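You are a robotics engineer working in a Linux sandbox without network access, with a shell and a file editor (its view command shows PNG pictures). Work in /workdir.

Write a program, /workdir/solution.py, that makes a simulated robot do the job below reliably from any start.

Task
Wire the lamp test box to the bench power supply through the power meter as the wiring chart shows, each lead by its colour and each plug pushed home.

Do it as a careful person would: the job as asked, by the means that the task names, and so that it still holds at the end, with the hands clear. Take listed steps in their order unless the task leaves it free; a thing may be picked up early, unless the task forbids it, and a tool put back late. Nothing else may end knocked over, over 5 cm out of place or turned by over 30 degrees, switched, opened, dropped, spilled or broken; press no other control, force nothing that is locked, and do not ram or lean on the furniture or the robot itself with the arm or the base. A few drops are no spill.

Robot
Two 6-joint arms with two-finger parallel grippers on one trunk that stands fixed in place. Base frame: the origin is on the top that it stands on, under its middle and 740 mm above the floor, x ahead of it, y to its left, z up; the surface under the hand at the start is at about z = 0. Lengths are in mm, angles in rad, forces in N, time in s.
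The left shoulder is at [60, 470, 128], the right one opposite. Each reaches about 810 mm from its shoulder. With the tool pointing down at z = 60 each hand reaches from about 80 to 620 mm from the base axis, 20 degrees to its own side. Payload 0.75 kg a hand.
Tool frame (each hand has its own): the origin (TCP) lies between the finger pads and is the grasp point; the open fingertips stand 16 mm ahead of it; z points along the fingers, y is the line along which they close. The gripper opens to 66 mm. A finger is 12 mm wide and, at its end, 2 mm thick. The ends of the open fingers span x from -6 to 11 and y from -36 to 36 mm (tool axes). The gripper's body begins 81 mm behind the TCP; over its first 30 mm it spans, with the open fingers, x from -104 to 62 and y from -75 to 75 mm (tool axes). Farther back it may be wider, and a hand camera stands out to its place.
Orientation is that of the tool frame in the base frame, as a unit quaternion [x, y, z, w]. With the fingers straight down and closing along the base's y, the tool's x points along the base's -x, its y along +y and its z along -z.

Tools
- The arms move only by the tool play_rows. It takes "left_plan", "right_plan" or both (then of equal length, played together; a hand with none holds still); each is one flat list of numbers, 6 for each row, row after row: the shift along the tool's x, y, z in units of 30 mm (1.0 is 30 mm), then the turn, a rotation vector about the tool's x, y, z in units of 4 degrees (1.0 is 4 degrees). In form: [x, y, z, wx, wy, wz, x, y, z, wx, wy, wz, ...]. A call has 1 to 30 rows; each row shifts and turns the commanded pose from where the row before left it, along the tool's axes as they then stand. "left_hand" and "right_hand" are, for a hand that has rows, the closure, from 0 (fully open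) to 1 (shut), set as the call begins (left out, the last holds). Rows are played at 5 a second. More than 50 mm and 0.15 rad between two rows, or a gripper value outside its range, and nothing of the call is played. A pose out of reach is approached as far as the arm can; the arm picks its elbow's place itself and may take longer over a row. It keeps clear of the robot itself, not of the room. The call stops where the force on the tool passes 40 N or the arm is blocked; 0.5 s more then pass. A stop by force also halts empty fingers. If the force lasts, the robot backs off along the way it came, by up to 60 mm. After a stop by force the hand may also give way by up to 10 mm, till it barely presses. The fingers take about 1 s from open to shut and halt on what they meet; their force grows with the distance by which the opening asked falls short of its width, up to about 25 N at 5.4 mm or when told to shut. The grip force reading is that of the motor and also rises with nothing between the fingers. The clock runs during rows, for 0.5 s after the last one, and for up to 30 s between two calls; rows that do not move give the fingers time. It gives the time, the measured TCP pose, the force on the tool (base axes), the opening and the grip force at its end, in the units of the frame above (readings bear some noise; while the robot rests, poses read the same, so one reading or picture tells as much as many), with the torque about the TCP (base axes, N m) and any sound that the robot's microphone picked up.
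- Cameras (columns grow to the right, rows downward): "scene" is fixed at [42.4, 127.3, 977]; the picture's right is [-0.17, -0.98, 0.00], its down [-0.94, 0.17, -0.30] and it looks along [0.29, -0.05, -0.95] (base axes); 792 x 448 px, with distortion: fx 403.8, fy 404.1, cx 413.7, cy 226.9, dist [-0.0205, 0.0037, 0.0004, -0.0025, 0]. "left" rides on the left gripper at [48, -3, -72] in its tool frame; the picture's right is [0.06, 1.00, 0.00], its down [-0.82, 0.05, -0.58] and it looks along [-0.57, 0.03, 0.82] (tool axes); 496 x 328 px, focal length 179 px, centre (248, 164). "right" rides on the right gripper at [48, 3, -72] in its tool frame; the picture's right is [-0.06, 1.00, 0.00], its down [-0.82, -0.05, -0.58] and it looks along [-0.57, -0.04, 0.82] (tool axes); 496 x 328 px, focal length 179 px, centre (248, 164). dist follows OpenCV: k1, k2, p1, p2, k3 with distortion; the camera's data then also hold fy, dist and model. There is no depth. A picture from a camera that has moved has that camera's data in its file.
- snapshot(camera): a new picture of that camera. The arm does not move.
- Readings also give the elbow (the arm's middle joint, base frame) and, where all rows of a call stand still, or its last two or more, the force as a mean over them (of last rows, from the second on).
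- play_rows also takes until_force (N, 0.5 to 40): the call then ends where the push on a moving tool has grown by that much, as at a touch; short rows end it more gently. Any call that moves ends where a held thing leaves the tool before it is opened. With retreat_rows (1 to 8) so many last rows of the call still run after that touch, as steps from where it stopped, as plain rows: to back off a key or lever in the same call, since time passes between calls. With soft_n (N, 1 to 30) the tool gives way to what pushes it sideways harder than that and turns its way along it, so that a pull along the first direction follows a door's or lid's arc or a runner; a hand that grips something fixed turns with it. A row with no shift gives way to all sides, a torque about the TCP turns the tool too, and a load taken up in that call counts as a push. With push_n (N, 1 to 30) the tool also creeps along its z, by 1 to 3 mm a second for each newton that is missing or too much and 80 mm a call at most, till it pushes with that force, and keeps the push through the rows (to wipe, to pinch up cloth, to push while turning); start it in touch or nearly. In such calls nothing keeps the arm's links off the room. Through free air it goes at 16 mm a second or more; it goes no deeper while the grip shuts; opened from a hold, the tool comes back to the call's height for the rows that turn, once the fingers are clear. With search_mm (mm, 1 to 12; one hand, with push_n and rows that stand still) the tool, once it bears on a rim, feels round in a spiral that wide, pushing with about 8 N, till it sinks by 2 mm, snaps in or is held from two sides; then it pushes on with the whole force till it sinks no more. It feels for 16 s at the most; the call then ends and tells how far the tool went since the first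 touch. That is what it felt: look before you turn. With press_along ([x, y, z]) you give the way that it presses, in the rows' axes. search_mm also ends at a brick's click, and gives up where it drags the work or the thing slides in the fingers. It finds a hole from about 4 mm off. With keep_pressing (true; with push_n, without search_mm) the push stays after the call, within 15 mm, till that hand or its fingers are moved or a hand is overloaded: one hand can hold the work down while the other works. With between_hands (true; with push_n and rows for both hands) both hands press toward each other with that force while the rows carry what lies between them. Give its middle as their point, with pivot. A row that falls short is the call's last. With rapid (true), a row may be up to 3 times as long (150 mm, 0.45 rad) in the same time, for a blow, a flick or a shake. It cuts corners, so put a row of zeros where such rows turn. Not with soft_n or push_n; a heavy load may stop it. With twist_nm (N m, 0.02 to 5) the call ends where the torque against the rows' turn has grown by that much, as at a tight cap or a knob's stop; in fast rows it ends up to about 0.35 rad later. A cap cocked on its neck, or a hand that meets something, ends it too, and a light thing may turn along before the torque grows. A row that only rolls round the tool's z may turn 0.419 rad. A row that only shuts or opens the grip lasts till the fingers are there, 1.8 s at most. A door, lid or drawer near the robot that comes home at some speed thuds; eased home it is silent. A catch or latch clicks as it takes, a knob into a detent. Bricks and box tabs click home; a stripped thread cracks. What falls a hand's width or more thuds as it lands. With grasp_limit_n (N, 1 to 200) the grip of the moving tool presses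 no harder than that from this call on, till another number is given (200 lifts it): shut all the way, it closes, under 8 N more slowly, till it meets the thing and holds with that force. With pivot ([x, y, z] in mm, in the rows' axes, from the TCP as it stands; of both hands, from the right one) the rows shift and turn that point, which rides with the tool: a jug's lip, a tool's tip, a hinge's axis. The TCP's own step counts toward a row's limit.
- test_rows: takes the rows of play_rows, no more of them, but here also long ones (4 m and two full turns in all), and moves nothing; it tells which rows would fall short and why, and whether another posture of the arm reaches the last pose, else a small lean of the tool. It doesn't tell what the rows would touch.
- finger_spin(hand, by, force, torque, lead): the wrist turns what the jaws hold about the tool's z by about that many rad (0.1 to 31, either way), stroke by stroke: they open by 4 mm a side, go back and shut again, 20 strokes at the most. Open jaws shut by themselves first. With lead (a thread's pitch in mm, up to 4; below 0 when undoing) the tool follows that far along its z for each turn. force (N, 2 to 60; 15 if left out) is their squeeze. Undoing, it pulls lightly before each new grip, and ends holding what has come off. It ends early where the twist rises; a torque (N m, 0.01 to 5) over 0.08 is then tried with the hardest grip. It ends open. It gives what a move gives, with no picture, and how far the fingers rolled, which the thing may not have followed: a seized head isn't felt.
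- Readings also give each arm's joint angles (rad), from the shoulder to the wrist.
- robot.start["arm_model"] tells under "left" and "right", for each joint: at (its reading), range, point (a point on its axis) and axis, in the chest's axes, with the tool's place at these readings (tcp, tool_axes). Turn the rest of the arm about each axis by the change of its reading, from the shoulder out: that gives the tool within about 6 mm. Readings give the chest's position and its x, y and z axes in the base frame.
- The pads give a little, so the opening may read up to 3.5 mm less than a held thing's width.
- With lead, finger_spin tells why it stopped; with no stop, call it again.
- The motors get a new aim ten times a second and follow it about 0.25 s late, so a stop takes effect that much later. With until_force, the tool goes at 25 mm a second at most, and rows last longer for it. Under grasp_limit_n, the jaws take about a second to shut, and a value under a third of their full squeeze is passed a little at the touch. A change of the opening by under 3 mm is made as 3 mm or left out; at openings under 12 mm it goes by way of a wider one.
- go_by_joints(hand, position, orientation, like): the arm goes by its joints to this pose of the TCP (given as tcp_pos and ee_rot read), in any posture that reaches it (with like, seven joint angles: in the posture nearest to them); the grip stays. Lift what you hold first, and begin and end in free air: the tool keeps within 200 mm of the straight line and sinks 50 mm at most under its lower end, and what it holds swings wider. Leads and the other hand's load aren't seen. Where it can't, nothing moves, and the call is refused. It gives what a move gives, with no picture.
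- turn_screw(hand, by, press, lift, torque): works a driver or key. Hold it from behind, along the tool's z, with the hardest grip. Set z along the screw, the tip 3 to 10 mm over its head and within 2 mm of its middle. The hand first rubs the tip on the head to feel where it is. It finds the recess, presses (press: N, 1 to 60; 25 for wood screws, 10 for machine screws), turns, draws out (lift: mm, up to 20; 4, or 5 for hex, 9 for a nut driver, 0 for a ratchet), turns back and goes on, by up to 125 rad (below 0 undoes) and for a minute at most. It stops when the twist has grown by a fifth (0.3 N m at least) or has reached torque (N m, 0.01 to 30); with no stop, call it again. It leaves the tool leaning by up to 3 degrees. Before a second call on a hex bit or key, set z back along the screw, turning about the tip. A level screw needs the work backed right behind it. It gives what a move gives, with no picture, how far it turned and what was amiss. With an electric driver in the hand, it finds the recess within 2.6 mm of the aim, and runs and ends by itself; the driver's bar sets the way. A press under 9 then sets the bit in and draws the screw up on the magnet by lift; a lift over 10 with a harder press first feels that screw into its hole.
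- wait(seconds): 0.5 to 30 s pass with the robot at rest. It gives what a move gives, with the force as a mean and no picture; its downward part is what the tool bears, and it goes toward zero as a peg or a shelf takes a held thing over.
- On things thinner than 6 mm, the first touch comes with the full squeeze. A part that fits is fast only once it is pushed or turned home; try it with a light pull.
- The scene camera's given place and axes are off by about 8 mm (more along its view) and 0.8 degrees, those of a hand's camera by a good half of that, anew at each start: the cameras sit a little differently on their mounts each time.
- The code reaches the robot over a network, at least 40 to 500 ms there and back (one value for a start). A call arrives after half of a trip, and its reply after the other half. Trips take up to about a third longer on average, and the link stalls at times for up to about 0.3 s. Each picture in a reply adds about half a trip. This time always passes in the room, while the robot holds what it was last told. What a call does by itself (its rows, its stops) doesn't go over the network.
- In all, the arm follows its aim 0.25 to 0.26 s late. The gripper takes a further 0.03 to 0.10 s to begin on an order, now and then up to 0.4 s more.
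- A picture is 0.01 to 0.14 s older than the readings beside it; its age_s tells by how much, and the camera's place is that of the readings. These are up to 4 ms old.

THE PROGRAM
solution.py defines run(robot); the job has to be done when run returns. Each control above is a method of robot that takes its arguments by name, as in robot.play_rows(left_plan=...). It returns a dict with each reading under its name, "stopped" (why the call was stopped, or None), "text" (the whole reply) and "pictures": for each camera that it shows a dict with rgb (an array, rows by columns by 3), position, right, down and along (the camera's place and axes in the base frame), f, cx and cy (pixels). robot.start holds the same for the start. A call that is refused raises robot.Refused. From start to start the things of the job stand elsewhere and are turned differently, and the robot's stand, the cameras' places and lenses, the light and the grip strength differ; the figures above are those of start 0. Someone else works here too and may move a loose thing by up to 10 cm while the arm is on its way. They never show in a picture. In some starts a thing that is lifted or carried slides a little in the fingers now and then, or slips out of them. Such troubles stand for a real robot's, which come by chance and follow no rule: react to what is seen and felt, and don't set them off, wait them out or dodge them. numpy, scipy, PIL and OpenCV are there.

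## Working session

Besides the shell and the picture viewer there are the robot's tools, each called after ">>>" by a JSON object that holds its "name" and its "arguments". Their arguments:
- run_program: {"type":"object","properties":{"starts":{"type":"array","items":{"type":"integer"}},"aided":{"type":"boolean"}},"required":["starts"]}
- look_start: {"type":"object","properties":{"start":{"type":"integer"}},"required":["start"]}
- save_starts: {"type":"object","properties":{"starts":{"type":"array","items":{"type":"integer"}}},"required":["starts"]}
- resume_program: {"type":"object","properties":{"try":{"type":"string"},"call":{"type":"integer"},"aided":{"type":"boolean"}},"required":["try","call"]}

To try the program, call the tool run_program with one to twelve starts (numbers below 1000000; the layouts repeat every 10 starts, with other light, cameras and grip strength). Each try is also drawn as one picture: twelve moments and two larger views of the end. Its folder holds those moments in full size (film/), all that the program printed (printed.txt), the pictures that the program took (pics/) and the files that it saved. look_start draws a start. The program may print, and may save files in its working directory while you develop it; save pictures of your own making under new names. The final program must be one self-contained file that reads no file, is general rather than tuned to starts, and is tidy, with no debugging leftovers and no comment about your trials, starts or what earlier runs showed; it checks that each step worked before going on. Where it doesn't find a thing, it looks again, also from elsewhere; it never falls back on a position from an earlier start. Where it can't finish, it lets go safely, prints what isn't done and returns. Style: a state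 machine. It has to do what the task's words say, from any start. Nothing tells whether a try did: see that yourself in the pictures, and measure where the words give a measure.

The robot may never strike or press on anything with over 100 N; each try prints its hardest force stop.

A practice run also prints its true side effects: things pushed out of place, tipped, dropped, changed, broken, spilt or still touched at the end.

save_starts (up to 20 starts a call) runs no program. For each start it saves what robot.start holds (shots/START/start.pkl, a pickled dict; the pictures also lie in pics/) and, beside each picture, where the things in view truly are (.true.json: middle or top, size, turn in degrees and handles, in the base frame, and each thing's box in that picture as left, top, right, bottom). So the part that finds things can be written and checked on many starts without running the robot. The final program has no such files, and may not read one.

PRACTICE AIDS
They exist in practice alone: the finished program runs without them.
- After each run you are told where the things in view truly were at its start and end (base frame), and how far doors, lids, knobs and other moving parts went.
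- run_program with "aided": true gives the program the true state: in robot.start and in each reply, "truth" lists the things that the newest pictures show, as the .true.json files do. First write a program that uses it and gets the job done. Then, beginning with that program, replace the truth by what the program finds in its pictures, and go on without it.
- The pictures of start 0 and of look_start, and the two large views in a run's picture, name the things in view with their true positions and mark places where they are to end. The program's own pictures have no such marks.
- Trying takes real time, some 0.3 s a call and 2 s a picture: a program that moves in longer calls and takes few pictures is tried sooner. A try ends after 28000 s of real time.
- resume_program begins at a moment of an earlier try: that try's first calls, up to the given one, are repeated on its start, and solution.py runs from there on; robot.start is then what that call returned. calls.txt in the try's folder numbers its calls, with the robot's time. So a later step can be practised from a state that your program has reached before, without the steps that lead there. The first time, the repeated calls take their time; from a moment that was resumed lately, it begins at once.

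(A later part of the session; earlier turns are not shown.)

```bash
cd /workdir && cat src/b_vision.py
```

```text
# ------------------------------------------------------------------------------------ vision

def sample(image, pixels):
    """Bilinear samples of a float image; NaN outside it."""
    flat = np.nan_to_num(pixels.reshape(-1, 2), nan=-9).clip(-9, 9999).astype(np.float32)
    padded = np.pad(flat, ((0, 1024 - len(flat) % 1024), (0, 0))).reshape(-1, 1024, 2)
    values = cv2.remap(image, padded, None, cv2.INTER_LINEAR, borderValue=(np.nan,) * 4)
    return values.reshape(-1, *image.shape[2:])[:len(flat)].reshape(pixels.shape[:-1] + image.shape[2:])


def outside_distance(points, pixels):
    """How far pixels lie outside the convex hull of some picture points (below 0: inside)."""
    hull = cv2.convexHull(points.astype(np.float32), returnPoints=False).ravel()
    corners = points[hull]
    edges = np.roll(corners, -1, 0) - corners
    normals = edges[:, ::-1] * [1, -1] / (np.linalg.norm(edges, axis=1, keepdims=True) + 1e-9)
    return (pixels @ normals.T - (corners * normals).sum(1)).max(1)


def coverage(distance, blur):
    return 0.5 - 0.5 * np.tanh(distance / blur)


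def pixels_near(points, margin, shape):
    """The whole pixels within a margin of the hull of some picture points."""
    low = np.clip(points.min(0) - margin, 0, shape[1::-1]).astype(int)
    high = np.clip(points.max(0) + margin + 1, 0, shape[1::-1]).astype(int)
    grid = np.stack(np.meshgrid(np.arange(low[0], high[0]), np.arange(low[1], high[1])), -1).reshape(-1, 2)
    return grid[outside_distance(points, grid) < margin]


class View:
    """A hand camera's picture, with the camera's place and the share of each colour per pixel."""

    def __init__(self, picture, arm, joints, opening):
        self.arm, self.joints, self.opening = arm, joints, opening
        self.rgb = picture['rgb'].astype(np.float32)
        self.focal = picture['f']
        self.centre = np.array([picture['cx'], picture['cy']]) - 0.5
        self.place()
        self.paint()

    def place(self):
        """Take the camera's place from the arm's present calibration."""
        self.position, self.axes = self.arm.camera(self.joints)

    def project(self, points):
        local = (points - self.position) @ self.axes
        return self.centre + self.focal * local[..., :2] / np.maximum(local[..., 2:], 1.0)

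    def rays(self, pixels):
        flat = (pixels - self.centre) / self.focal
        return np.concatenate([flat, np.ones_like(flat[..., :1])], -1) @ self.axes.T

    def on_level(self, pixels, height):
        rays = self.rays(pixels)
        return self.position + rays * (self.position[2] - height) / np.maximum(-rays[..., 2:], 1e-3)

    def scale_at(self, point):
        """Pixels per mm at a point."""
        return self.focal / max((point - self.position) @ self.axes[:, 2], 1.0)

    def finger_outlines(self, mount):
        outlines = []
        for side in (-1, 1):
            local = ((FINGER_OUTLINE + [0, self.opening / 2, 0]) * [1, side, 1] - mount) @ self.arm.mount_axes
            outlines.append(self.centre + self.focal * local[:, :2] / local[:, 2:])
        return outlines

    def paint(self):
        hidden = np.zeros(self.rgb.shape[:2], np.uint8)
        for side, outline in zip((-1, 1), self.finger_outlines(self.arm.mount)):
            shoulder = 0.62 * outline[0] + 0.38 * outline[1]
            foot = 2 * outline[4] - outline[3]
            shape = [shoulder, *outline[1:], foot, foot + [900 * side, 0], shoulder + [900 * side, 0]]
            cv2.fillPoly(hidden, [np.rint(shape).astype(np.int32)], 1)
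        margin = 3 if self.arm.mount_known else 21
        self.free = cv2.dilate(hidden, np.ones((margin, margin), np.uint8)) == 0
        shades = self.rgb[self.free]
        plain = shades[(shades.min(1) > 0.7 * shades.max(1)) & (shades.max(1) < 250)]
        plain = plain[plain.sum(1) >= np.median(plain.sum(1))]
        self.white = np.median(plain, 0)
        self.balanced = self.rgb / self.white
        red, green, blue = cv2.split(self.balanced)
        self.light = np.maximum(np.maximum(red, green), blue)
        top = self.light + 0.04
        shares = {'red': ((red - green) / top - 0.25 * (green - blue).clip(0) * 2 / top - 0.04) / 0.62,
                  'yellow': ((np.minimum(red, green) - blue) / top - 0.04) / 0.58,
                  'blue': ((blue - red) / top - 0.04) / 0.62}
        ground = cv2.GaussianBlur(np.where(self.free, self.light, np.float32(0.7)), (0, 0), 1)
        ground = cv2.morphologyEx(ground, cv2.MORPH_CLOSE, np.ones((37, 37)))
        grey = 1 - np.clip(2.5 * (self.light - self.balanced.min(2)) / top - 0.5, 0, 1)
        shares['black'] = grey * (0.66 - self.light / (ground + 0.02)) / 0.32
        self.share = {name: np.where(self.free, share.clip(0, 1), np.nan).astype(np.float32)
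                      for name, share in shares.items()}

    def at(self, image, points):
        return sample(image, self.project(points))


def fit_mount(views):
    """Where the camera sits on the hand, from the outline of the open fingers."""
    light = np.max([view.light for view in views], 0)
    ground = np.maximum(cv2.dilate(cv2.GaussianBlur(light, (0, 0), 1), np.ones((9, 9))), 0.6)
    dark = np.clip((ground - light) / (ground - 0.17), 0, 1)
    view = views[0]
    mount = view.arm.mount
    tips = np.vstack([outline[1:4] for outline in view.finger_outlines(mount)])
    region = pixels_near(tips, 60, light.shape)

    def distance(place, pixels):
        return np.min([outside_distance(outline, pixels) for outline in view.finger_outlines(place)], 0)

    for blur, band in ((8.0, 18), (3.0, 7), (1.2, 3)):
        pixels = region[np.abs(distance(mount, region)) < band]
        seen = (cv2.GaussianBlur(dark, (0, 0), 0.75 * blur) if blur > 2 else dark)[pixels[:, 1], pixels[:, 0]]
        fit = least_squares(lambda place: coverage(distance(place, pixels), blur) - seen, mount,
                            loss='soft_l1', f_scale=0.2, diff_step=1e-3, max_nfev=20)
        mount = fit.x
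    return mount, float(np.mean(np.abs(fit.fun)))


def cone_points(plug, cone):
    """The two rims of a piece of a plug."""
    across = unit(np.cross(plug.axis, UP + [0.01, 0.02, 0]))
    angles = np.linspace(0, 2 * np.pi, 16, endpoint=False)[:, None]
    circle = np.cos(angles) * across + np.sin(angles) * np.cross(plug.axis, across)
    return plug.middle + np.vstack([cone[0] * plug.axis + cone[1] * circle, cone[2] * plug.axis + cone[3] * circle])


def plug_silhouette(view, plug, pixels, blur):
    """How much of each pixel the plug's shell covers, and how much its bare pin."""
    shell = np.min([outside_distance(view.project(cone_points(plug, cone)), pixels) for cone in PLUG_SHELL], 0)
    pin = outside_distance(view.project(cone_points(plug, PLUG_PIN)), pixels)
    shell = coverage(shell, blur)
    return shell, coverage(pin, blur) * (1 - shell)


def fit_plug(view, plug_at, spread, hidden=None):
    """Lay a plug's silhouette over the picture. plug_at makes a plug from some numbers, each expected
    within its spread of 0. hidden tells the pixels where the plug's colour says nothing."""
    numbers = np.zeros(len(spread))
    for blur in (2.0, 1.0):
        plug = plug_at(numbers)
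        scale = view.scale_at(plug.middle)
        outline = view.project(cone_points(plug, (-27, 5.0, PLUG_TIP + 3, 5.0)))
        pixels = pixels_near(outline, 3 * scale + 2, view.light.shape)
        pixels = pixels[view.free[pixels[:, 1], pixels[:, 0]]]
        if len(pixels) < 60:
            return plug, numbers
        shares = {name: view.share[name][pixels[:, 1], pixels[:, 0]] for name in COLOURS}
        own, brass = shares[plug.colour], shares['yellow']
        others = [name for name in COLOURS if name not in (plug.colour, 'black')]
        weight = 1 - np.max([shares[name] for name in others], 0)
        if hidden:
            weight = weight * ~hidden(pixels)

        def misfit(values):
            shell, pin = plug_silhouette(view, plug_at(values), pixels, blur)
            if plug.colour == 'yellow':
                errors = [(shell + BRASS * pin - own) * weight]
            else:
                errors = [(shell - own) * weight * (1 - pin), BRASS * pin - np.minimum(brass, BRASS)]
            return np.concatenate(errors + [values / spread])

        numbers = solve(misfit, numbers, np.full(len(spread), 0.05), 8, robust=0.35)
    plug = plug_at(numbers)
    shell, pin = plug_silhouette(view, plug, pixels, 1.0)
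    own = np.maximum(own - pin, 0)
    overlap = (np.minimum(shell, own) * weight).sum() / ((np.maximum(shell, own) * weight).sum() + 1e-6)
    pin_seen = (pin * np.minimum(brass / BRASS, 1)).sum() / (pin.sum() + 2)
    plug.match = overlap + 0.2 * pin_seen
    return plug, numbers


def solve(errors_of, start, steps, rounds, robust=1e9):
    """Damped Gauss-Newton; errors beyond the robust size count less."""
    def cost(errors):
        return np.log1p((errors / robust) ** 2).sum()

    values, damping = np.array(start, float), 1e-3
    errors = errors_of(values)
    for _ in range(rounds):
        slopes = np.array([(errors_of(values + shift) - errors) / step for step, shift in zip(steps, np.diag(steps))])
        weighted = slopes / (1 + (errors / robust) ** 2)
        normal = weighted @ slopes.T
        for _ in range(5):
            change = -np.linalg.solve(normal + np.diag(damping * np.diag(normal) + 1e-9), weighted @ errors)
            trial = errors_of(values + change)
            if cost(trial) <= cost(errors):
                values, errors, damping = values + change, trial, damping / 4
                break
            damping = 8 * damping + 0.05
        if np.all(np.abs(change) < steps):
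            break
    return values


def fit_lying_plug(view, guess):
    def plug_at(values):
        return Plug(guess.colour, guess.middle + [values[0], values[1], 0], rot_z(values[2] * DEG) @ guess.axis)

    return fit_plug(view, plug_at, np.array([15.0, 15.0, 40.0]))[0]


def find_plugs(view, colour, on_bench):
    """The plugs of one colour that lie on the bench, the best match first."""
    xs, ys = np.arange(90, 470, 1.5), np.arange(-400, 560, 1.5)
    ground = np.stack(np.broadcast_arrays(xs[:, None], ys, PLUG_RADIUS), -1)
    near = np.linalg.norm(ground - view.position, axis=-1) < min(420, 2.6 * view.position[2])
    share = np.nan_to_num(view.at(view.share[colour], ground)) * (near & on_bench(ground))
    thick = cv2.GaussianBlur(share.astype(np.float32), (0, 0), 2.4)
    count, labels, stats, _ = cv2.connectedComponentsWithStats((thick > 0.56).astype(np.uint8))
    plugs = []
    for label in range(1, count):
        if not 12 < stats[label, cv2.CC_STAT_AREA] < 900:
            continue
        for guess in plug_guesses(view, colour, ground[labels == label]):
            plugs.append(fit_lying_plug(view, guess))
    kept = []
    for plug in sorted(plugs, key=lambda plug: -plug.match - 0.3 * cable_behind(view, plug)):
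        if all(np.linalg.norm(plug.middle - other.middle) > 11 and
               abs((plug.middle - other.middle) @ np.cross(UP, other.axis)) + 0.2 * np.linalg.norm(plug.middle - other.middle) > 8
               for other in kept):
            kept.append(plug)
    return [plug for plug in kept if plug.match > 0.72 and cable_behind(view, plug) > 0 and
            np.isfinite(view.at(view.share[colour], plug.middle + np.outer([-26, 0, 24], plug.axis))).all()]


def cable_behind(view, plug):
    """From -1 to 1, how much more a cable leaves the plug's tail than its tip."""
    found = []
    for start, way in ((PLUG_TAIL, -1), (PLUG_TIP - 4, 1)):
        fans = np.array([way * rot_z(bend * DEG) @ plug.axis for bend in range(-40, 41, 4)])
        spots = plug.middle + start * plug.axis - 2 * UP + fans[:, None] * np.arange(9, 28, 3)[:, None]
        shares = view.at(view.share[plug.colour], spots)
        found.append(np.where(np.isnan(shares), 0.3, shares).mean(1).max())
    return found[0] - found[1]


def plug_guesses(view, colour, spots):
    """Ways in which a plug could lie on a thick patch of its colour, each both ways round."""
    inside = [(s, t) for s in (-10, -5, 0, 5, 10) for t in (-4, 0, 4)]
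    outside = [(s, t) for s in (-10, -5, 0, 5, 10) for t in (-10, 10)] + [(s, t) for s in (-20, 20) for t in (-6, 6)]
    pattern = np.array(inside + outside, float)
    signs = np.r_[np.full(len(inside), 1 / len(inside)), np.full(len(outside), -0.6 / len(outside))]
    headings = np.arange(0, np.pi, 7.5 * DEG)
    offsets = np.array([np.outer(pattern[:, 0], level(h)) + np.outer(pattern[:, 1], level(h + np.pi / 2)) for h in headings])
    scores = np.nan_to_num(view.at(view.share[colour], spots[:, None, None] + offsets)) @ signs
    guesses = []
    while len(guesses) < 4 and scores.max() > 0.45:
        spot, heading = np.unravel_index(scores.argmax(), scores.shape)
        axis = level(headings[heading])
        guesses += [Plug(colour, spots[spot], axis), Plug(colour, spots[spot], -axis)]
        away = spots - spots[spot]
        scores[(np.abs(away @ axis) < 22) & (np.abs(away @ np.cross(UP, axis)) < 10)] = 0
    return guesses


def collar_score(view, centres, heading, colour, upper_half=False):
    """From 0 to 1, how plainly a collar of this colour stands at each centre; NaN where unseen."""
    angles = np.linspace(0, np.pi, 8) if upper_half else np.linspace(0, 2 * np.pi, 12, endpoint=False)
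    circle = np.outer(np.cos(angles), level(heading + np.pi / 2)) + np.outer(np.sin(angles), UP)
    image = view.share['red'] if colour == 'red' else np.where(view.free, view.light, np.nan).astype(np.float32)
    inner, outer = (view.at(image, centres[..., None, :] + radius * circle) for radius in (7.2, 12.0))
    contrast = (inner - outer) / 0.6 if colour == 'red' else (1 - inner / (outer + 0.01)) / 0.35
    seen = np.isfinite(contrast).mean(-1)
    return np.where(seen > 0.6, np.nan_to_num(contrast).clip(-0.5, 1).mean(-1) / (seen + 1e-6), np.nan)


def face_kind(view, box):
    """Which box a front face belongs to, by its colour."""
    spots = np.array([box.point(0, offset + side, height) for offset, _ in BOX_SOCKETS[box.name]
                      for side in (-16, 16) for height in (26, 36, 44)])
    pixels = view.project(spots)
    shades = sample(view.balanced, pixels)[np.isfinite(sample(view.share['red'], pixels))]
    if len(shades) < 4:
        return None
    red, green, blue = np.median(shades, 0)
    if green > 1.35 * red:
        return 'lamp'
    return 'meter' if red > 1.05 * blue and green > 0.33 else 'supply' if green < 0.6 else None


def find_boxes(view, filled=()):
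    """The boxes whose sockets show in a picture. filled lists the sockets that hold a plug."""
    step = 2.0
    xs, ys = np.arange(280, 530, step), np.arange(-340, 520, step)
    grid = np.stack(np.broadcast_arrays(xs[:, None], ys, SOCKET_HEIGHT), -1)
    wanted = (np.linalg.norm(grid - view.position, axis=-1) < 380) & np.isfinite(view.at(view.share['red'], grid))
    maps = {}
    for colour in ('red', 'black'):
        for half in {False, bool(filled)}:
            scores = np.full(wanted.shape, np.nan, np.float32)
            scores[wanted] = np.fmax(*[collar_score(view, grid[wanted], h * DEG, colour, half) for h in (-15, 15)])
            maps[colour, half] = np.where(np.isnan(scores), np.nan, cv2.dilate(np.nan_to_num(scores), np.ones((3, 3))))
    boxes = []
    for name, sockets in BOX_SOCKETS.items():
        trials = []
        for heading in np.arange(-45, 46, 3) * DEG:
            layers = []
            for index, (offset, colour) in enumerate(sockets):
                shift = np.rint(-offset * level(heading + np.pi / 2)[:2] / step).astype(int)
                layers.append(np.roll(maps[colour, (name, index) in filled], shift, (0, 1)))
            seen = np.isfinite(layers).sum(0)
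            total = np.nansum(layers, 0) / np.maximum(seen, 1) + 0.03 * seen
            total[(seen < min(3, len(sockets))) | (np.fmin.reduce(layers) < 0.55)] = 0
            for _ in range(3):
                i, j = np.unravel_index(total.argmax(), total.shape)
                if total[i, j] > 0.72:
                    trials.append((total[i, j] - 0.02 * abs(heading), Box(name, grid[i, j] * [1, 1, 0], heading)))
                total[:, max(j - 12, 0):j + 13] = 0
        trials.sort(key=lambda trial: -trial[0])
        boxes += [box for box in [next((box for _, box in trials if face_kind(view, box) == name), None)] if box]
    return boxes


def fit_collar(view, guess, heading, hidden=None):
    """The middle of a socket from its collar's outer edge, and the edge's contrast over the misfit.
    hidden tells, for some pixels, which of them something else covers."""
    inward, left = level(heading), level(heading + np.pi / 2)
    sight = unit(guess - view.position)
    across = unit(np.cross(sight, UP))
    frame = np.array([across, np.cross(across, sight), sight])
    scale = view.scale_at(guess)
    angles = np.linspace(0, 2 * np.pi, 16, endpoint=False)
    circle = np.outer(np.cos(angles), left) + np.outer(np.sin(angles), UP)

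    def radii(values, rays):
        centre = guess + values @ frame
        hits = view.position + rays * ((centre - view.position) @ inward / (rays @ inward))[:, None]
        return np.linalg.norm(hits - centre, axis=1)

    values, quality = np.zeros(3), 0.0
    for blur in (1.6, 1.0):
        pixels = pixels_near(view.project(guess + values @ frame + 13.5 * circle), 1, view.light.shape)
        radius = radii(values, view.rays(pixels))
        usable = (radius > 5.5) & (radius < 13.5) & view.free[pixels[:, 1], pixels[:, 0]]
        if hidden:
            usable &= ~hidden(pixels)
        if usable.sum() < 0.3 * len(pixels) or usable.sum() < 25:
            return guess, 0.0
        pixels = pixels[usable]
        rays, shades = view.rays(pixels), view.balanced[pixels[:, 1], pixels[:, 0]] ** 1.5
        slope = (pixels - pixels.mean(0)) / (10 * scale)

        def misfit(trial):
            nonlocal quality
            inside = coverage((radii(trial, rays) - COLLAR_RADIUS) * scale, blur)[:, None]
            terms = np.hstack([inside, 1 - inside, (1 - inside) * slope])
            colours = np.linalg.lstsq(terms, shades, rcond=None)[0]
            errors = (terms @ colours - shades) / (np.linalg.norm(colours[0] - colours[1]) + 0.01)
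            quality = 1 / np.sqrt(3 * np.mean(errors ** 2))
            return np.r_[errors.ravel(), trial[2] / 60]

        values = solve(misfit, values, np.array([0.02, 0.02, 0.1]), 10, robust=0.25)
    misfit(values)
    return guess + values @ frame, quality
```

```bash
cd /workdir && cat src/d_scene.py src/z_dev.py build.py sm.py dl.py nm.py ge.py
```

```text
# ------------------------------------------------------------------- putting pictures together

def socket_sightings(view, boxes, filled=()):
    """(view, box name, socket, pixel) for each empty socket of these boxes that shows well."""
    sightings = []
    for box in boxes:
        for index, (_, colour) in enumerate(BOX_SOCKETS[box.name]):
            if (box.name, index) not in filled and view.scale_at(box.socket(index)) > 0.5:
                centre, quality = fit_collar(view, box.socket(index), box.heading)
                if quality > 3.5 and collar_score(view, centre, box.heading, colour) > 0.5:
                    sightings.append((view, box.name, index, view.project(centre)))
    return sightings


def calibrate(arms, boxes, sockets, marks):
    """Fit the joints' offsets, the cameras' tilt and the boxes' places to all sightings.
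    marks holds, for each plug seen more than once, its (view, pixel) pairs."""
    names = list(boxes)
    views = {sighting[0] for sighting in sockets} | {view for mark in marks for view, _ in mark}
    spread = np.tile([0.8, 0.9, 0.9, 2.2, 1.7, 1.7, 0.4, 0.4, 0.4], len(arms))
    start = [np.r_[arm.offsets, arm.mount_turn] / DEG for arm in arms]
    start += [np.r_[boxes[name].foot[:2], boxes[name].heading / DEG] for name in names]

    def misfit(values):
        for arm, part in zip(arms, values[:len(spread)].reshape(-1, 9) * DEG):
            arm.offsets, arm.mount_turn = part[:6], part[6:]
        for name, (x, y, heading) in zip(names, values[len(spread):].reshape(-1, 3)):
            boxes[name] = Box(name, np.array([x, y, 0.0]), heading * DEG)
        for view in views:
            view.place()
        errors = [view.project(boxes[name].socket(index)) - pixel for view, name, index, pixel in sockets]
        for mark in marks:
            spots = [view.on_level(pixel, PLUG_RADIUS) for view, pixel in mark]
            spot = np.average(spots, 0, [view.scale_at(spot) ** 2 for (view, _), spot in zip(mark, spots)])
            errors += [0.7 * (view.project(spot) - pixel) for view, pixel in mark]
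        return np.concatenate(errors + [0.7 * values[:len(spread)] / spread])

    values = np.concatenate(start)
    for robust in (6.0, 1.5):
        values = solve(misfit, values, np.full(len(values), 0.01), 8, robust)
    return float(np.median(np.abs(misfit(values))))


def group_plugs(found):
    """Sort (view, plug) pairs into groups that show the same plug, the nearest view first."""
    groups = []
    for view, plug in sorted(found, key=lambda pair: -pair[0].scale_at(pair[1].middle) * pair[1].match ** 2):
        for group in groups:
            first = group[0][1]
            if first.colour == plug.colour and np.linalg.norm(first.middle - plug.middle) < 13:
                group.append((view, plug))
                break
        else:
            groups.append([(view, plug)])
    return groups


def chart_colours(view, meter):
    """The colour of the wire at each terminal of the chart behind the meter; None if it is not plain."""
    lefts, heights = np.arange(300, -301, -1.0), np.arange(330, 190, -1.0)[:, None]
    sheet = np.stack(np.broadcast_arrays(meter.foot[0] + 176 + heights / 3, meter.foot[1] + lefts, heights), -1)
    shown = np.isfinite(view.at(view.share['red'], sheet))
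    if shown.mean() < 0.3:
        return None
    flat = np.nan_to_num(view.at(view.balanced, sheet)) * shown[..., None]
    flat = flat / np.percentile(flat[shown], 85, axis=0).astype(np.float32)
    radius = np.hypot(*np.mgrid[-10:11, -10:11])
    disc, ring = radius < 4, np.abs(radius - 8.5) < 1
    spots = cv2.filter2D(flat.min(2), -1, ring / ring.sum() - disc / disc.sum())
    spots *= cv2.erode(shown.astype(np.uint8), np.ones((15, 15)))
    best, dots = 0.2, None
    for scale in np.arange(0.88, 1.13, 0.01):
        for slope in np.arange(-0.06, 0.061, 0.015):
            shifts = np.rint(np.outer(CHART_DOTS, [slope, scale])).astype(int)
            layers = np.array([np.roll(spots, -shift, (0, 1)) for shift in shifts])
            scores = (layers.min(0) + layers.mean(0) / 4)[12:-12, 180:-180]
            if scores.max() > best:
                best, dots = scores.max(), shifts + np.unravel_index(scores.argmax(), scores.shape) + (12, 180)
    if dots is None:
        return None
    inks = 1 - cv2.GaussianBlur(flat, (0, 0), 1.5)[dots[:, 0], dots[:, 1]]
    order = [max(CHART_INKS, key=lambda colour: unit(np.array(CHART_INKS[colour])) @ ink) for ink in inks]
    log('chart', round(best, 2), dots[0], *order)  #D
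    return order if all(order.count(colour) == 2 for colour in COLOURS) else None


def clutter(view, plug):
    """How much of other cables lies across a plug's body or where the fingers must go."""
    across = np.cross(UP, plug.axis)
    along = np.arange(-15, 8, 2.0)[:, None, None] * plug.axis
    others = [colour for colour in COLOURS if colour != plug.colour]
    beside = plug.middle + along + np.array([-14, -12, -10, 10, 12, 14])[:, None] * across - 2 * UP
    over = plug.middle + along + np.array([-3, 0, 3])[:, None] * across + 3 * UP
    total = 0.0
    for spots, colours in ((beside, COLOURS), (over, others)):
        shares = np.nan_to_num([view.at(view.share[colour], spots) for colour in colours]).max(0)
        total += (shares > 0.6).mean()
    return total


@dataclass
class Grip:
    """A plug in the fingers: its middle in tool axes, and the tilt and swing that make it level."""
    colour: str
    middle: np.ndarray
    tilt: float
    swing: float = 0.0

    @classmethod
    def usual(cls, colour):
        return cls(colour, np.array([GRIP_BACK, 0, -11.5]) @ tool_axes(0, GRIP_TILT), GRIP_TILT)

    def plug(self, position, axes):
        axis = tool_axes(0, self.tilt).T @ level(self.swing)
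        return Plug(self.colour, position + axes @ self.middle, axes @ axis)

    def stance_for(self, tip, heading, lean):
        """The tool's pose that lays the plug level along a heading, its tip on a point."""
        angles = heading - self.swing * np.cos(lean), self.tilt + self.swing * np.sin(lean), lean
        return stance(tip - self.plug(np.zeros(3), tool_axes(*angles)).tip, *angles)


def fit_grip(view, grip, spread, hidden=None):
    """How the plug lies in the fingers now, from the outline of its nose and pin, and that outline's
    contrast over the misfit. It may have slid (along, across, up), pitched between the pads or swung."""
    tool = view.arm.tool(view.joints)
    frame = tool_axes(0, grip.tilt)
    pivot = grip.middle + (PAD_MIDDLE - grip.middle) @ frame[0] * frame[0]

    def grip_at(values):
        tilt = grip.tilt + values[3] * DEG
        middle = pivot + (frame @ (grip.middle - pivot) + values[:3]) @ tool_axes(0, tilt)
        return Grip(grip.colour, middle, tilt, grip.swing + values[4] * DEG)

    def window(trials):
        outline = np.vstack([view.project(cone_points(grip_at(values).plug(*tool), cone))
                             for values in trials for cone in ((9, 5.85, PLUG_FRONT, 5.85), PLUG_PIN)])
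        pixels = pixels_near(outline, 4, view.light.shape)
        pixels = pixels[cv2.erode(view.free.astype(np.uint8), np.ones((3, 3)))[pixels[:, 1], pixels[:, 0]] > 0]
        return pixels[~hidden(pixels)] if hidden else pixels

    def misfit(values):
        nonlocal quality
        shell, pin = plug_silhouette(view, grip_at(values).plug(*tool), pixels, 0.9)
        slope, rest = (pixels - pixels.mean(0)) / 10, 1 - shell - pin
        terms = np.column_stack([shell, rest, pin, shell[:, None] * slope, rest[:, None] * slope])
        shades = np.sqrt(view.balanced[pixels[:, 1], pixels[:, 0]])
        colours = np.linalg.solve(terms.T @ terms + np.diag([0.01] * 3 + [2.0] * 4), terms.T @ shades)
        errors = terms @ colours - shades
        quality = np.linalg.norm(colours[0] - colours[1]) / np.sqrt(3 * np.mean(errors ** 2))
        return np.r_[errors.ravel() / 0.2, values / spread]

    quality = 0.0
    trials = [np.array([0, 0, 0, pitch, 0]) for pitch in np.linspace(-2.5, 2.5, 21) * spread[3]]
    pixels = window(trials[::5])
    if len(pixels) < 60:
        return grip, 0.0
    values = min(trials, key=lambda values: np.sum(misfit(values) ** 2))
    for _ in range(2):
        pixels = window([values])
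        if len(pixels) < 60:
            return grip, 0.0
        values = solve(misfit, values, np.full(5, 0.02), 8, robust=1.5)
    misfit(values)
    return grip_at(values), quality


# ---- development only
import os, pickle, time, traceback, copy
np.set_printoptions(suppress=True, linewidth=220, legacy='1.25')
_dev = dict(calls=0, pics=0, log=None, t=0, truth=None, t0=time.time())
def log(*a):
    if _dev['log'] is None: _dev['log'] = open('log.txt', 'a', buffering=1)
    print(*a, file=_dev['log'])
class Counted:
    def __init__(s, robot): s._r = robot; s.start = robot.start; s.Refused = robot.Refused
    def __getattr__(s, name):
        f = getattr(s._r, name)
        def call(**kw):
            _dev['calls'] += 1; r = f(**kw); _dev['t'] = r.get('t', _dev['t'])
            if name == 'snapshot': _dev['truth'] = r.get('truth')
            return r
        return call
def trace(arm, reply):
    skip = ('t:', 'chest') + tuple(h + k for h in ('left', 'right') for k in ('_tcp', '_ee', '_force', '_moment', '_width', '_gripper', '_joint', '_elbow', ' joints allow', '_mean'))
    extra = [l for l in reply['text'].split('\n') if l and not l.startswith(skip) and 'stops so far' not in l]
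    log(f"      . {_dev['calls']} {arm.name[0]}", arm.tool()[0].round(1), 'lead', ((arm.aim - arm.joints) * 1000).round().astype(int), 'F', arm.force, 'w', arm.opening, *extra)
def dump(view, picture):
    _dev['pics'] += 1; view.n = _dev['pics']
    pickle.dump(dict(picture=picture, arm=copy.deepcopy(view.arm), joints=view.joints, opening=view.opening, truth=_dev['truth']), open(f'v{view.n:03d}.pkl', 'wb'))
    cv2.imwrite(f'v{view.n:03d}.png', picture['rgb'][:, :, ::-1])
    log(f"      * {_dev['calls']} v{view.n:03d} {view.arm.name}")
def note(view, plug=None, socket=None):
    u = view.project(plug.middle + 8 * plug.axis); k = 4
    M = np.array([[k, 0, 160 - k * u[0]], [0, k, 240 - k * u[1]]])
    im = cv2.warpAffine((255 * (view.rgb[:, :, ::-1] / 255) ** .7).astype(np.uint8), M, (320, 480), flags=cv2.INTER_CUBIC)
    def draw(P, c):
        for p in P: cv2.circle(im, tuple(np.rint(((p - u) * k + [160, 240]) * 4).astype(int).tolist()), 3, c, -1, cv2.LINE_AA, 2)
    for cone in (PLUG_SHELL[0], PLUG_SHELL[1], PLUG_PIN):
        P = view.project(cone_points(plug, cone)); draw(P[cv2.convexHull(P.astype(np.float32), returnPoints=False).ravel()], (0, 255, 0))
    if socket:
        a = np.linspace(0, 6.283, 24)[:, None]
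        draw(view.project(socket[0] + COLLAR_RADIUS * (np.cos(a) * level(socket[1] + np.pi / 2) + np.sin(a) * UP)), (255, 255, 0)); draw([view.project(socket[0])], (255, 255, 0))
    cv2.putText(im, f'v{view.n:03d}', (4, 470), 0, .6, (255, 0, 255), 1)
    cv2.imwrite(f'n{view.n:03d}.png', im)
def truth_gap(job):
    T = _dev['truth'] or []; arm = job.move.arm; p = job.grip.plug(*arm.tool())
    c = [t for t in T if t['name'] == job.colour + ' banana plug']
    if c:
        t = min(c, key=lambda t: np.linalg.norm(t['centre'] - p.middle))
        log('   true plug', t['centre'], t['tilt'] - 90, 'mine', (p.middle + 2.5 * p.axis).round(1), round(np.arcsin(p.axis[2]) / DEG, 1), 'socket', job.socket.round(1))
def plugs_true(job, colour, arm, tag=''):
    job.body.look(arm); T = list(_dev['truth'] or [])
    log(tag, [(t['centre'], t['tilt']) for t in T if t['name'] == colour + ' banana plug'], [t['centre'] for t in T if t['name'] == colour + ' test lead'])
def show_grip(g): return (g.middle @ tool_axes(0, g.tilt).T).round(1), round(g.tilt / DEG, 1), round(g.swing / DEG, 1)
def mark(job, state):
    log(f"== {state.__name__} call {_dev['calls']} t {_dev['t']} real {time.time() - _dev['t0']:.0f}")
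    robot, job.body.robot = job.body.robot, None
    try: pickle.dump(({k: v for k, v in job.__dict__.items() if k != 'survey'}, state.__name__, _dev['pics']), open(f"state{_dev['calls']:04d}_{state.__name__}.pkl", 'wb'))
    except Exception as e: log('no state saved', e)
    job.body.robot = robot
def dev_run(robot):
    import sys, types
    mod = sys.modules.setdefault(Job.__module__, types.ModuleType(Job.__module__))
    for c in (Arm, Body, Box, Plug, Grip, Move, View): setattr(mod, c.__name__, c)
    job = Job.__new__(Job) if RESUME else Job(robot)
    if RESUME:
        d, name, _dev['pics'] = pickle.load(open('/workdir/runs/' + RESUME, 'rb')); job.__dict__.update(d); job.body.robot = robot
        _dev['calls'] = int(RESUME.split('state')[-1][:4]); job.survey = getattr(job, name)
    try: experiment(job) if 'experiment' in globals() else job.run()
    except Exception: log(traceback.format_exc()); print(traceback.format_exc()[-600:])
import sys,re,glob
final='final' in sys.argv
res=[a for a in sys.argv[1:] if a.endswith('.pkl')]
src=''.join(open(f).read() for f in sorted(glob.glob('/workdir/src/[a-y]_*.py')))
if final: src=''.join(l for l in src.splitlines(True) if not l.rstrip().endswith('#D'))
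else: src+=open('/workdir/src/z_dev.py').read()+f'RESUME = {res[0].replace("runs/","") if res else None!r}\n'
if 'exp' in sys.argv: src+=open('/workdir/exp.py').read()
open('/workdir/solution.py','w').write(src); compile(src,'solution.py','exec'); print(len(src.splitlines()),'lines')
import sys,glob,re
for r in sys.argv[1:]:
  for d in sorted(glob.glob(f'/workdir/runs/{r}*')):
    print('#####',d[14:]); L=open(d+'/log.txt').read().splitlines(); last=''; out=''
    for l in L:
        if l.startswith('== '): call=l.split()[3]
        if l.startswith('   tip error'): last=re.sub(r' +',' ',l[13:])
        if l.startswith('move '): print(out); out=f'@{call} '+re.sub(r' +',' ',l[5:]).replace('tilt 24 ','').replace('. ',' ').replace(' 6.]',']')
        elif l.startswith('entered'): out+=f' | {last}>{l.split()[1]}'
        elif l.startswith('pushed'): out+=' P'+l.split()[1]+('!' if 'snap' in l else re.sub(r' +',' ',l[9:].replace('[]','')))
        elif l.startswith(('TROUBLE','lay','hold ','NOTE')): out+=' '+re.sub(r' +',' ',l)
        elif 'stopped' in l or 'heard: pop' in l or 'thud' in l: out+=' {'+l.split()[1]+':'+l[l.index(' w ')+8:][:75]+'}'
        elif l.startswith(('Traceback','  File')) or 'Error' in l: out+='\n'+l
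    print(out)
"""load dumps of a run with the current source"""
import sys,types,pickle,glob,os
src=''.join(open(f).read() for f in sorted(glob.glob('/workdir/src/[a-y]_*.py')))
src+='\ndef log(*a): print(*a) if VERBOSE[0] else None\nVERBOSE=[1]\n'
S=types.ModuleType('S'); sys.modules['S']=S; exec(compile(src,'S','exec'),S.__dict__)
globals().update({k:v for k,v in S.__dict__.items() if not k.startswith('__')})
np.set_printoptions(suppress=True,linewidth=200,legacy='1.25')
class U(pickle.Unpickler):
    def find_class(s,m,n):
        return getattr(S,n) if n in ('Arm','Body','Box','Plug','Grip','Move','View') else super().find_class(m,n)
def load(f): return U(open(f,'rb')).load()
def rundir(r): return glob.glob(f'/workdir/runs/{r}*')[0] if not str(r).startswith('/') else r
def vw(r,n):
    d=load(f'{rundir(r)}/v{n:03d}.pkl'); v=View(d['picture'],d['arm'],d['joints'],d['opening']); v.truth=d['truth']; v.n=n; return v
def state(r,call=None):
    fs=sorted(glob.glob(f'{rundir(r)}/state*.pkl'))
    if call is not None: fs=[f for f in fs if int(os.path.basename(f)[5:9])<=call]
    j=Job.__new__(Job); j.__dict__.update(load(fs[-1])[0]); return j
def crop(view, plug, socket=None, k=5):
    u = view.project(plug.middle + 14 * plug.axis)
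    M = np.array([[k, 0, 130 - k * u[0]], [0, k, 200 - k * u[1]]])
    im = cv2.warpAffine((255 * (view.rgb[:, :, ::-1] / 255) ** .7).astype(np.uint8), M, (260, 380), flags=cv2.INTER_CUBIC)
    def draw(P, c):
        for p in P: cv2.circle(im, tuple(np.rint(((p - u) * k + [130, 200]) * 4).astype(int).tolist()), 3, c, -1, cv2.LINE_AA, 2)
    for cone in (PLUG_SHELL[0], PLUG_SHELL[1], PLUG_PIN):
        P = view.project(cone_points(plug, cone)); draw(P[cv2.convexHull(P.astype(np.float32), returnPoints=False).ravel()], (0, 255, 0))
    cv2.putText(im, f'v{view.n:03d}', (4, 370), 0, .6, (255, 0, 255), 1)
    return im
def sheet(ims,cols=6):
    ims=list(ims)
    while len(ims)%cols: ims.append(ims[0]*0)
    cv2.imwrite('/workdir/tmp/a.png',np.vstack([np.hstack(ims[i:i+cols]) for i in range(0,len(ims),cols)]))
def sg(g): return (g.middle @ tool_axes(0, g.tilt).T).round(1), round(g.tilt / DEG, 1), round(g.swing / DEG, 1)
LAY={0:((479,270,0),100,(446,-70,-3)),1:((479,320,0),150,(475,-17,-1)),2:((479,220,0),50,(476,-125,-3)),3:((479,320,0),150,(485,-15,0)),4:((468,227,-1),50,(485,-115,0)),5:((442,273,0),100,(485,-65,0)),9:((466,231,6),50,(443,-154,-27))}
def layboxes(k):
    s,m,l=LAY[k]; mk=lambda n,x,y,h,d:Box(n,np.array([x,y,0.])-level(h*DEG)*d,h*DEG)
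    return dict(supply=mk('supply',*s,69.5),meter=mk('meter',485,m,0,75),lamp=mk('lamp',*l,75))
import sys,cv2,glob,numpy as np
d=glob.glob(f'/workdir/runs/{sys.argv[1]}*')[0]; a,b=int(sys.argv[2]),int(sys.argv[3]); cols=int(sys.argv[4]) if len(sys.argv)>4 else 5
ims=[cv2.imread(f) for f in sorted(glob.glob(d+'/n[0-9]*.png')) if a<=int(f[-7:-4])<=b]
while len(ims)%cols: ims.append(ims[0]*0)
cv2.imwrite('/workdir/tmp/a.png',np.vstack([np.hstack(ims[i:i+cols]) for i in range(0,len(ims),cols)]))
import sys,glob,re,pickle
from dl import *
NAME={'supply':('bench power supply',69.5),'meter':('power meter',75),'lamp':('lamp test box',75)}
num=lambda s:np.array([float(x) for x in re.findall(r'-?\d+\.?\d*',s)])
for r in sys.argv[1:]:
  for d in sorted(glob.glob(f'/workdir/runs/{r}*')):
    rows=[];cur=None
    for l in open(d+'/log.txt'):
        if l.startswith('move ') and ' for ' not in l: cur=dict(c=l.split()[1],a=l.split()[2][0],t=eval(l[l.index('('):l.index(')')+1]),E=[],g=None); rows.append(cur)
        if l.startswith('      * '): n=int(l.split()[2][1:])
        if l.startswith('collar') and cur: cur['g']=cur['g'] or re.sub(r' +',' ',l[l.index('array')+6:l.rindex(')')])
        if l.startswith('   tip error'): te=num(l)
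        if l.startswith('   true plug') and cur and te[0]>1 and len(cur['E'])<5:
            x=num(l); T=load(f'{d}/v{n:03d}.pkl')['truth']; b=[t for t in T if t['name']==NAME[cur['t'][0]][0]]
            if not b: continue
            h=wrap((b[0]['yaw']+90)*DEG); h=wrap(2*h)/2; B=Box(cur['t'][0],np.array(b[0]['centre'])*[1,1,0]-NAME[cur['t'][0]][1]*level(h),h)
            tip=x[:3]+27*(level(h)+UP*x[3]*DEG); true=(B.socket(cur['t'][1])+level(h)-tip)@rot_z(h)
            cur['E'].append(np.r_[te-true,x[7]-x[3]])
    for c in rows:
        if c['E']: print(d[14:],c['a'],c['c'][:3],c['t'][0][:3],c['t'][1],'err gap,lat,up,pitch',np.mean(c['E'][1:] or c['E'],0).round(1),c['g'])
```

```bash
cd /workdir && python sm.py 019 020; ls runs | tail -12; ls runs/020_start4 | head -30; ls shots/0 shots/0/pics
```

```text
##### 019_start0

@40 red left ('supply', 0) [313 153] lean 0 cost -7.7 | [ 2.5 0.5 -0. ]>-4.7 P22!
@70 red left ('meter', 0) [329 223] lean 8 cost 0.9 | [ 2.4 -0.6 -0.2]>-3.9 P22!
@100 yellow right ('lamp', 0) [335 57] lean -16 cost -9.4 hold 26 [498. -35. 105. -75. 35. 0.] | [ 3.6 0.3 -0.2]>-4.9 P22!
@141 yellow left ('meter', 2) [285 39] lean 0 cost 0.0 | [3.1 0.3 0.2]>-2.4 | [ 3.6 -0.2 -0.5]>-5.3 P22!
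@182 black left ('supply', 1) [238 189] lean 0 cost -8.4 | [2.3 0.9 0.1]>-5.4 P22!
@212 black left ('meter', 1) [198 176] lean 0 cost 0.0 | [2.7 0.9 0.3]>-5.1 P22!
@242 blue right ('lamp', 1) [222 4] lean 0 cost -10.2 hold 27 [496. -36. 105. -45. 35. 0.] | [3.6 0.2 0.2]>-3.3 | [ 4. -1.5 -0.1]>-3.5 P22 [-31.2 9.5]  P27 [-39.3 24.4]  P32 [-34.5 31.8]  TROUBLE push_home the plug does not go home
##### 020_start1

@40 red left ('supply', 0) [350 255] lean 16 cost -8.0 {48:stopped in row 1 (left hand): the force on the tool passed its limit at 48 } TROUBLE pick the fingers did not close on the red plug alone
##### 020_start2

@42 red left ('supply', 0) [319 231] lean 12 cost -5.6 | [ 2.8 -0.2 0.6]>-3.8 | [ 2.8 -0.2 0.6]>-6.7 P22!
@71 red left ('meter', 0) [372 215] lean 28 cost 6.6 TROUBLE pick the red plug is not where it was seen
##### 020_start3

@42 red left ('supply', 0) [346 300] lean 12 cost -10.9 | [ 2.4 -0.9 0.2]>-5.1 | [ 2.4 -0.9 0.2]>-7.9 P22!
@71 red left ('meter', 0) [316 274] lean -4 cost 0.1 | [ 2.3 -0.1 0.2]>1.5 | [2.5 0.2 0.9]>1.8 | [ 1.8 0.4 -0.9]>-1.6 | [ 1.8 0.4 -0.9]>-3.3 TROUBLE enter the pin does not find the hole
##### 020_start4

@48 red left ('supply', 0) [309 210] lean -4 cost -10.5 | [3.7 0.2 0.6]>-5.8 P22!
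@76 red left ('meter', 0) [285 164] lean -8 cost 0.4 | [ 1.6 -0.1 0.3]>-3.2 | [ 1.6 -0.1 0.3]>-3.7 | [ 3. -1.3 0.7]>-3.1 | [ 3. -1.3 0.7]>-4.8 | [ 2.3 -0.9 -0.8]>-3.7 | [ 2.3 -0.9 -0.8]>-4.7 TROUBLE enter the pin does not find the hole
##### 020_start5

@40 red left ('supply', 0) for left [373 143] tilt 0 lean 16 cost -1.8 lay [230. 174.89831716 6. ] -90
@56 red left ('supply', 0) [327 150] lean 20 cost -7.0 | [ 3.1 -0.5 0.4]>-5.7 P22!
@84 red left ('meter', 0) [218 188] lean 0 cost 0.7 | [2.1 0.5 0.2]>-4.4 | [2.1 0.5 0.2]>-5.7 P22!
@113 yellow right ('lamp', 0) [364 -5] lean -12 cost -9.9 hold 15 [ 448. -38. 105. -105. 43. 0.] | [ 3.3 -1.1 -0.4]>-1.5 | [ 3.3 -1.1 -0.4]>-4.9 | [ 2. -0.4 0.3]>-3.7 | [ 2. -0.4 0.3]>-4.1 | [ 2.6 -0.2 0.2]>-3.3 | [ 2.6 -0.2 0.2]>-5.0 TROUBLE enter the pin does not find the hole
##### 020_start9

@41 yellow right ('lamp', 0) [353 -17] lean -20 cost -7.4 hold 39 [414. -93. 103. -75. 43. -30.] | [ 4.2 -1.5 -1.2]>-2.9 | [ 4.2 -1.5 -1.2]>-4.0 | [ 2.6 0.1 -1. ]>-0.6 | [ 2.3 0.1 -1.6]>0.0 TROUBLE enter the pin does not find the hole
014_start0
015_start0
016_start0
017_start0
018_start0
019_start0
020_start1
020_start2
020_start3
020_start4
020_start5
020_start9
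calls.txt
film
film.png
log.txt
n024.png
n025.png
n026.png
n027.png
n028.png
n029.png
n030.png
n031.png
n033.png
n034.png
n035.png
n036.png
n037.png
n038.png
n039.png
n040.png
n041.png
n042.png
n043.png
n044.png
n045.png
n046.png
n047.png
n048.png
n049.png
n050.png
shots/0:
pics
start.pkl

shots/0/pics:
000_left.json
000_left.png
000_left.true.json
000_right.json
000_right.png
000_right.true.json
000_scene.json
000_scene.png
000_scene.true.json
```

View /workdir/start0/pics/000_scene.png

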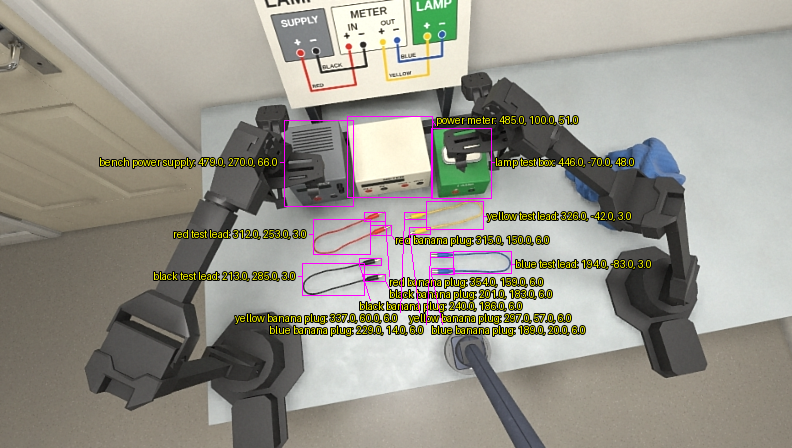

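```bash
cd /workdir && cat crop.py | head; python - <<'E'
import cv2,numpy as np
ims=[]
for k in range(10):
    im=cv2.imread(f'shots/{k}/pics/000_scene.png')[100:340,230:570]
    im=cv2.resize(im,None,fx=1.45,fy=1.45,interpolation=cv2.INTER_CUBIC); cv2.putText(im,str(k),(5,25),0,.9,(0,0,255),2); ims.append(im)
ims+= [ims[0]*0]*2
cv2.imwrite('tmp/a.png',np.vstack([np.hstack(ims[i:i+3]) for i in range(0,12,3)]))
E
```

```text
import sys,cv2,numpy as np
# crop.py cols scale x y w h files
cols=int(sys.argv[1]); s=float(sys.argv[2]); x,y,w,h=map(int,sys.argv[3:7]); ims=[]
for f in sys.argv[7:]:
    im=cv2.resize(cv2.imread(f)[y:y+h,x:x+w],None,fx=s,fy=s,interpolation=cv2.INTER_CUBIC)
    cv2.putText(im,f.split('/')[-1][:-4],(3,im.shape[0]-6),0,0.45,(0,255,255),1); ims.append(im)
while len(ims)%cols: ims.append(ims[0]*0)
cv2.imwrite('/workdir/tmp/a.png',np.vstack([np.hstack(ims[i:i+cols]) for i in range(0,len(ims),cols)]))
```

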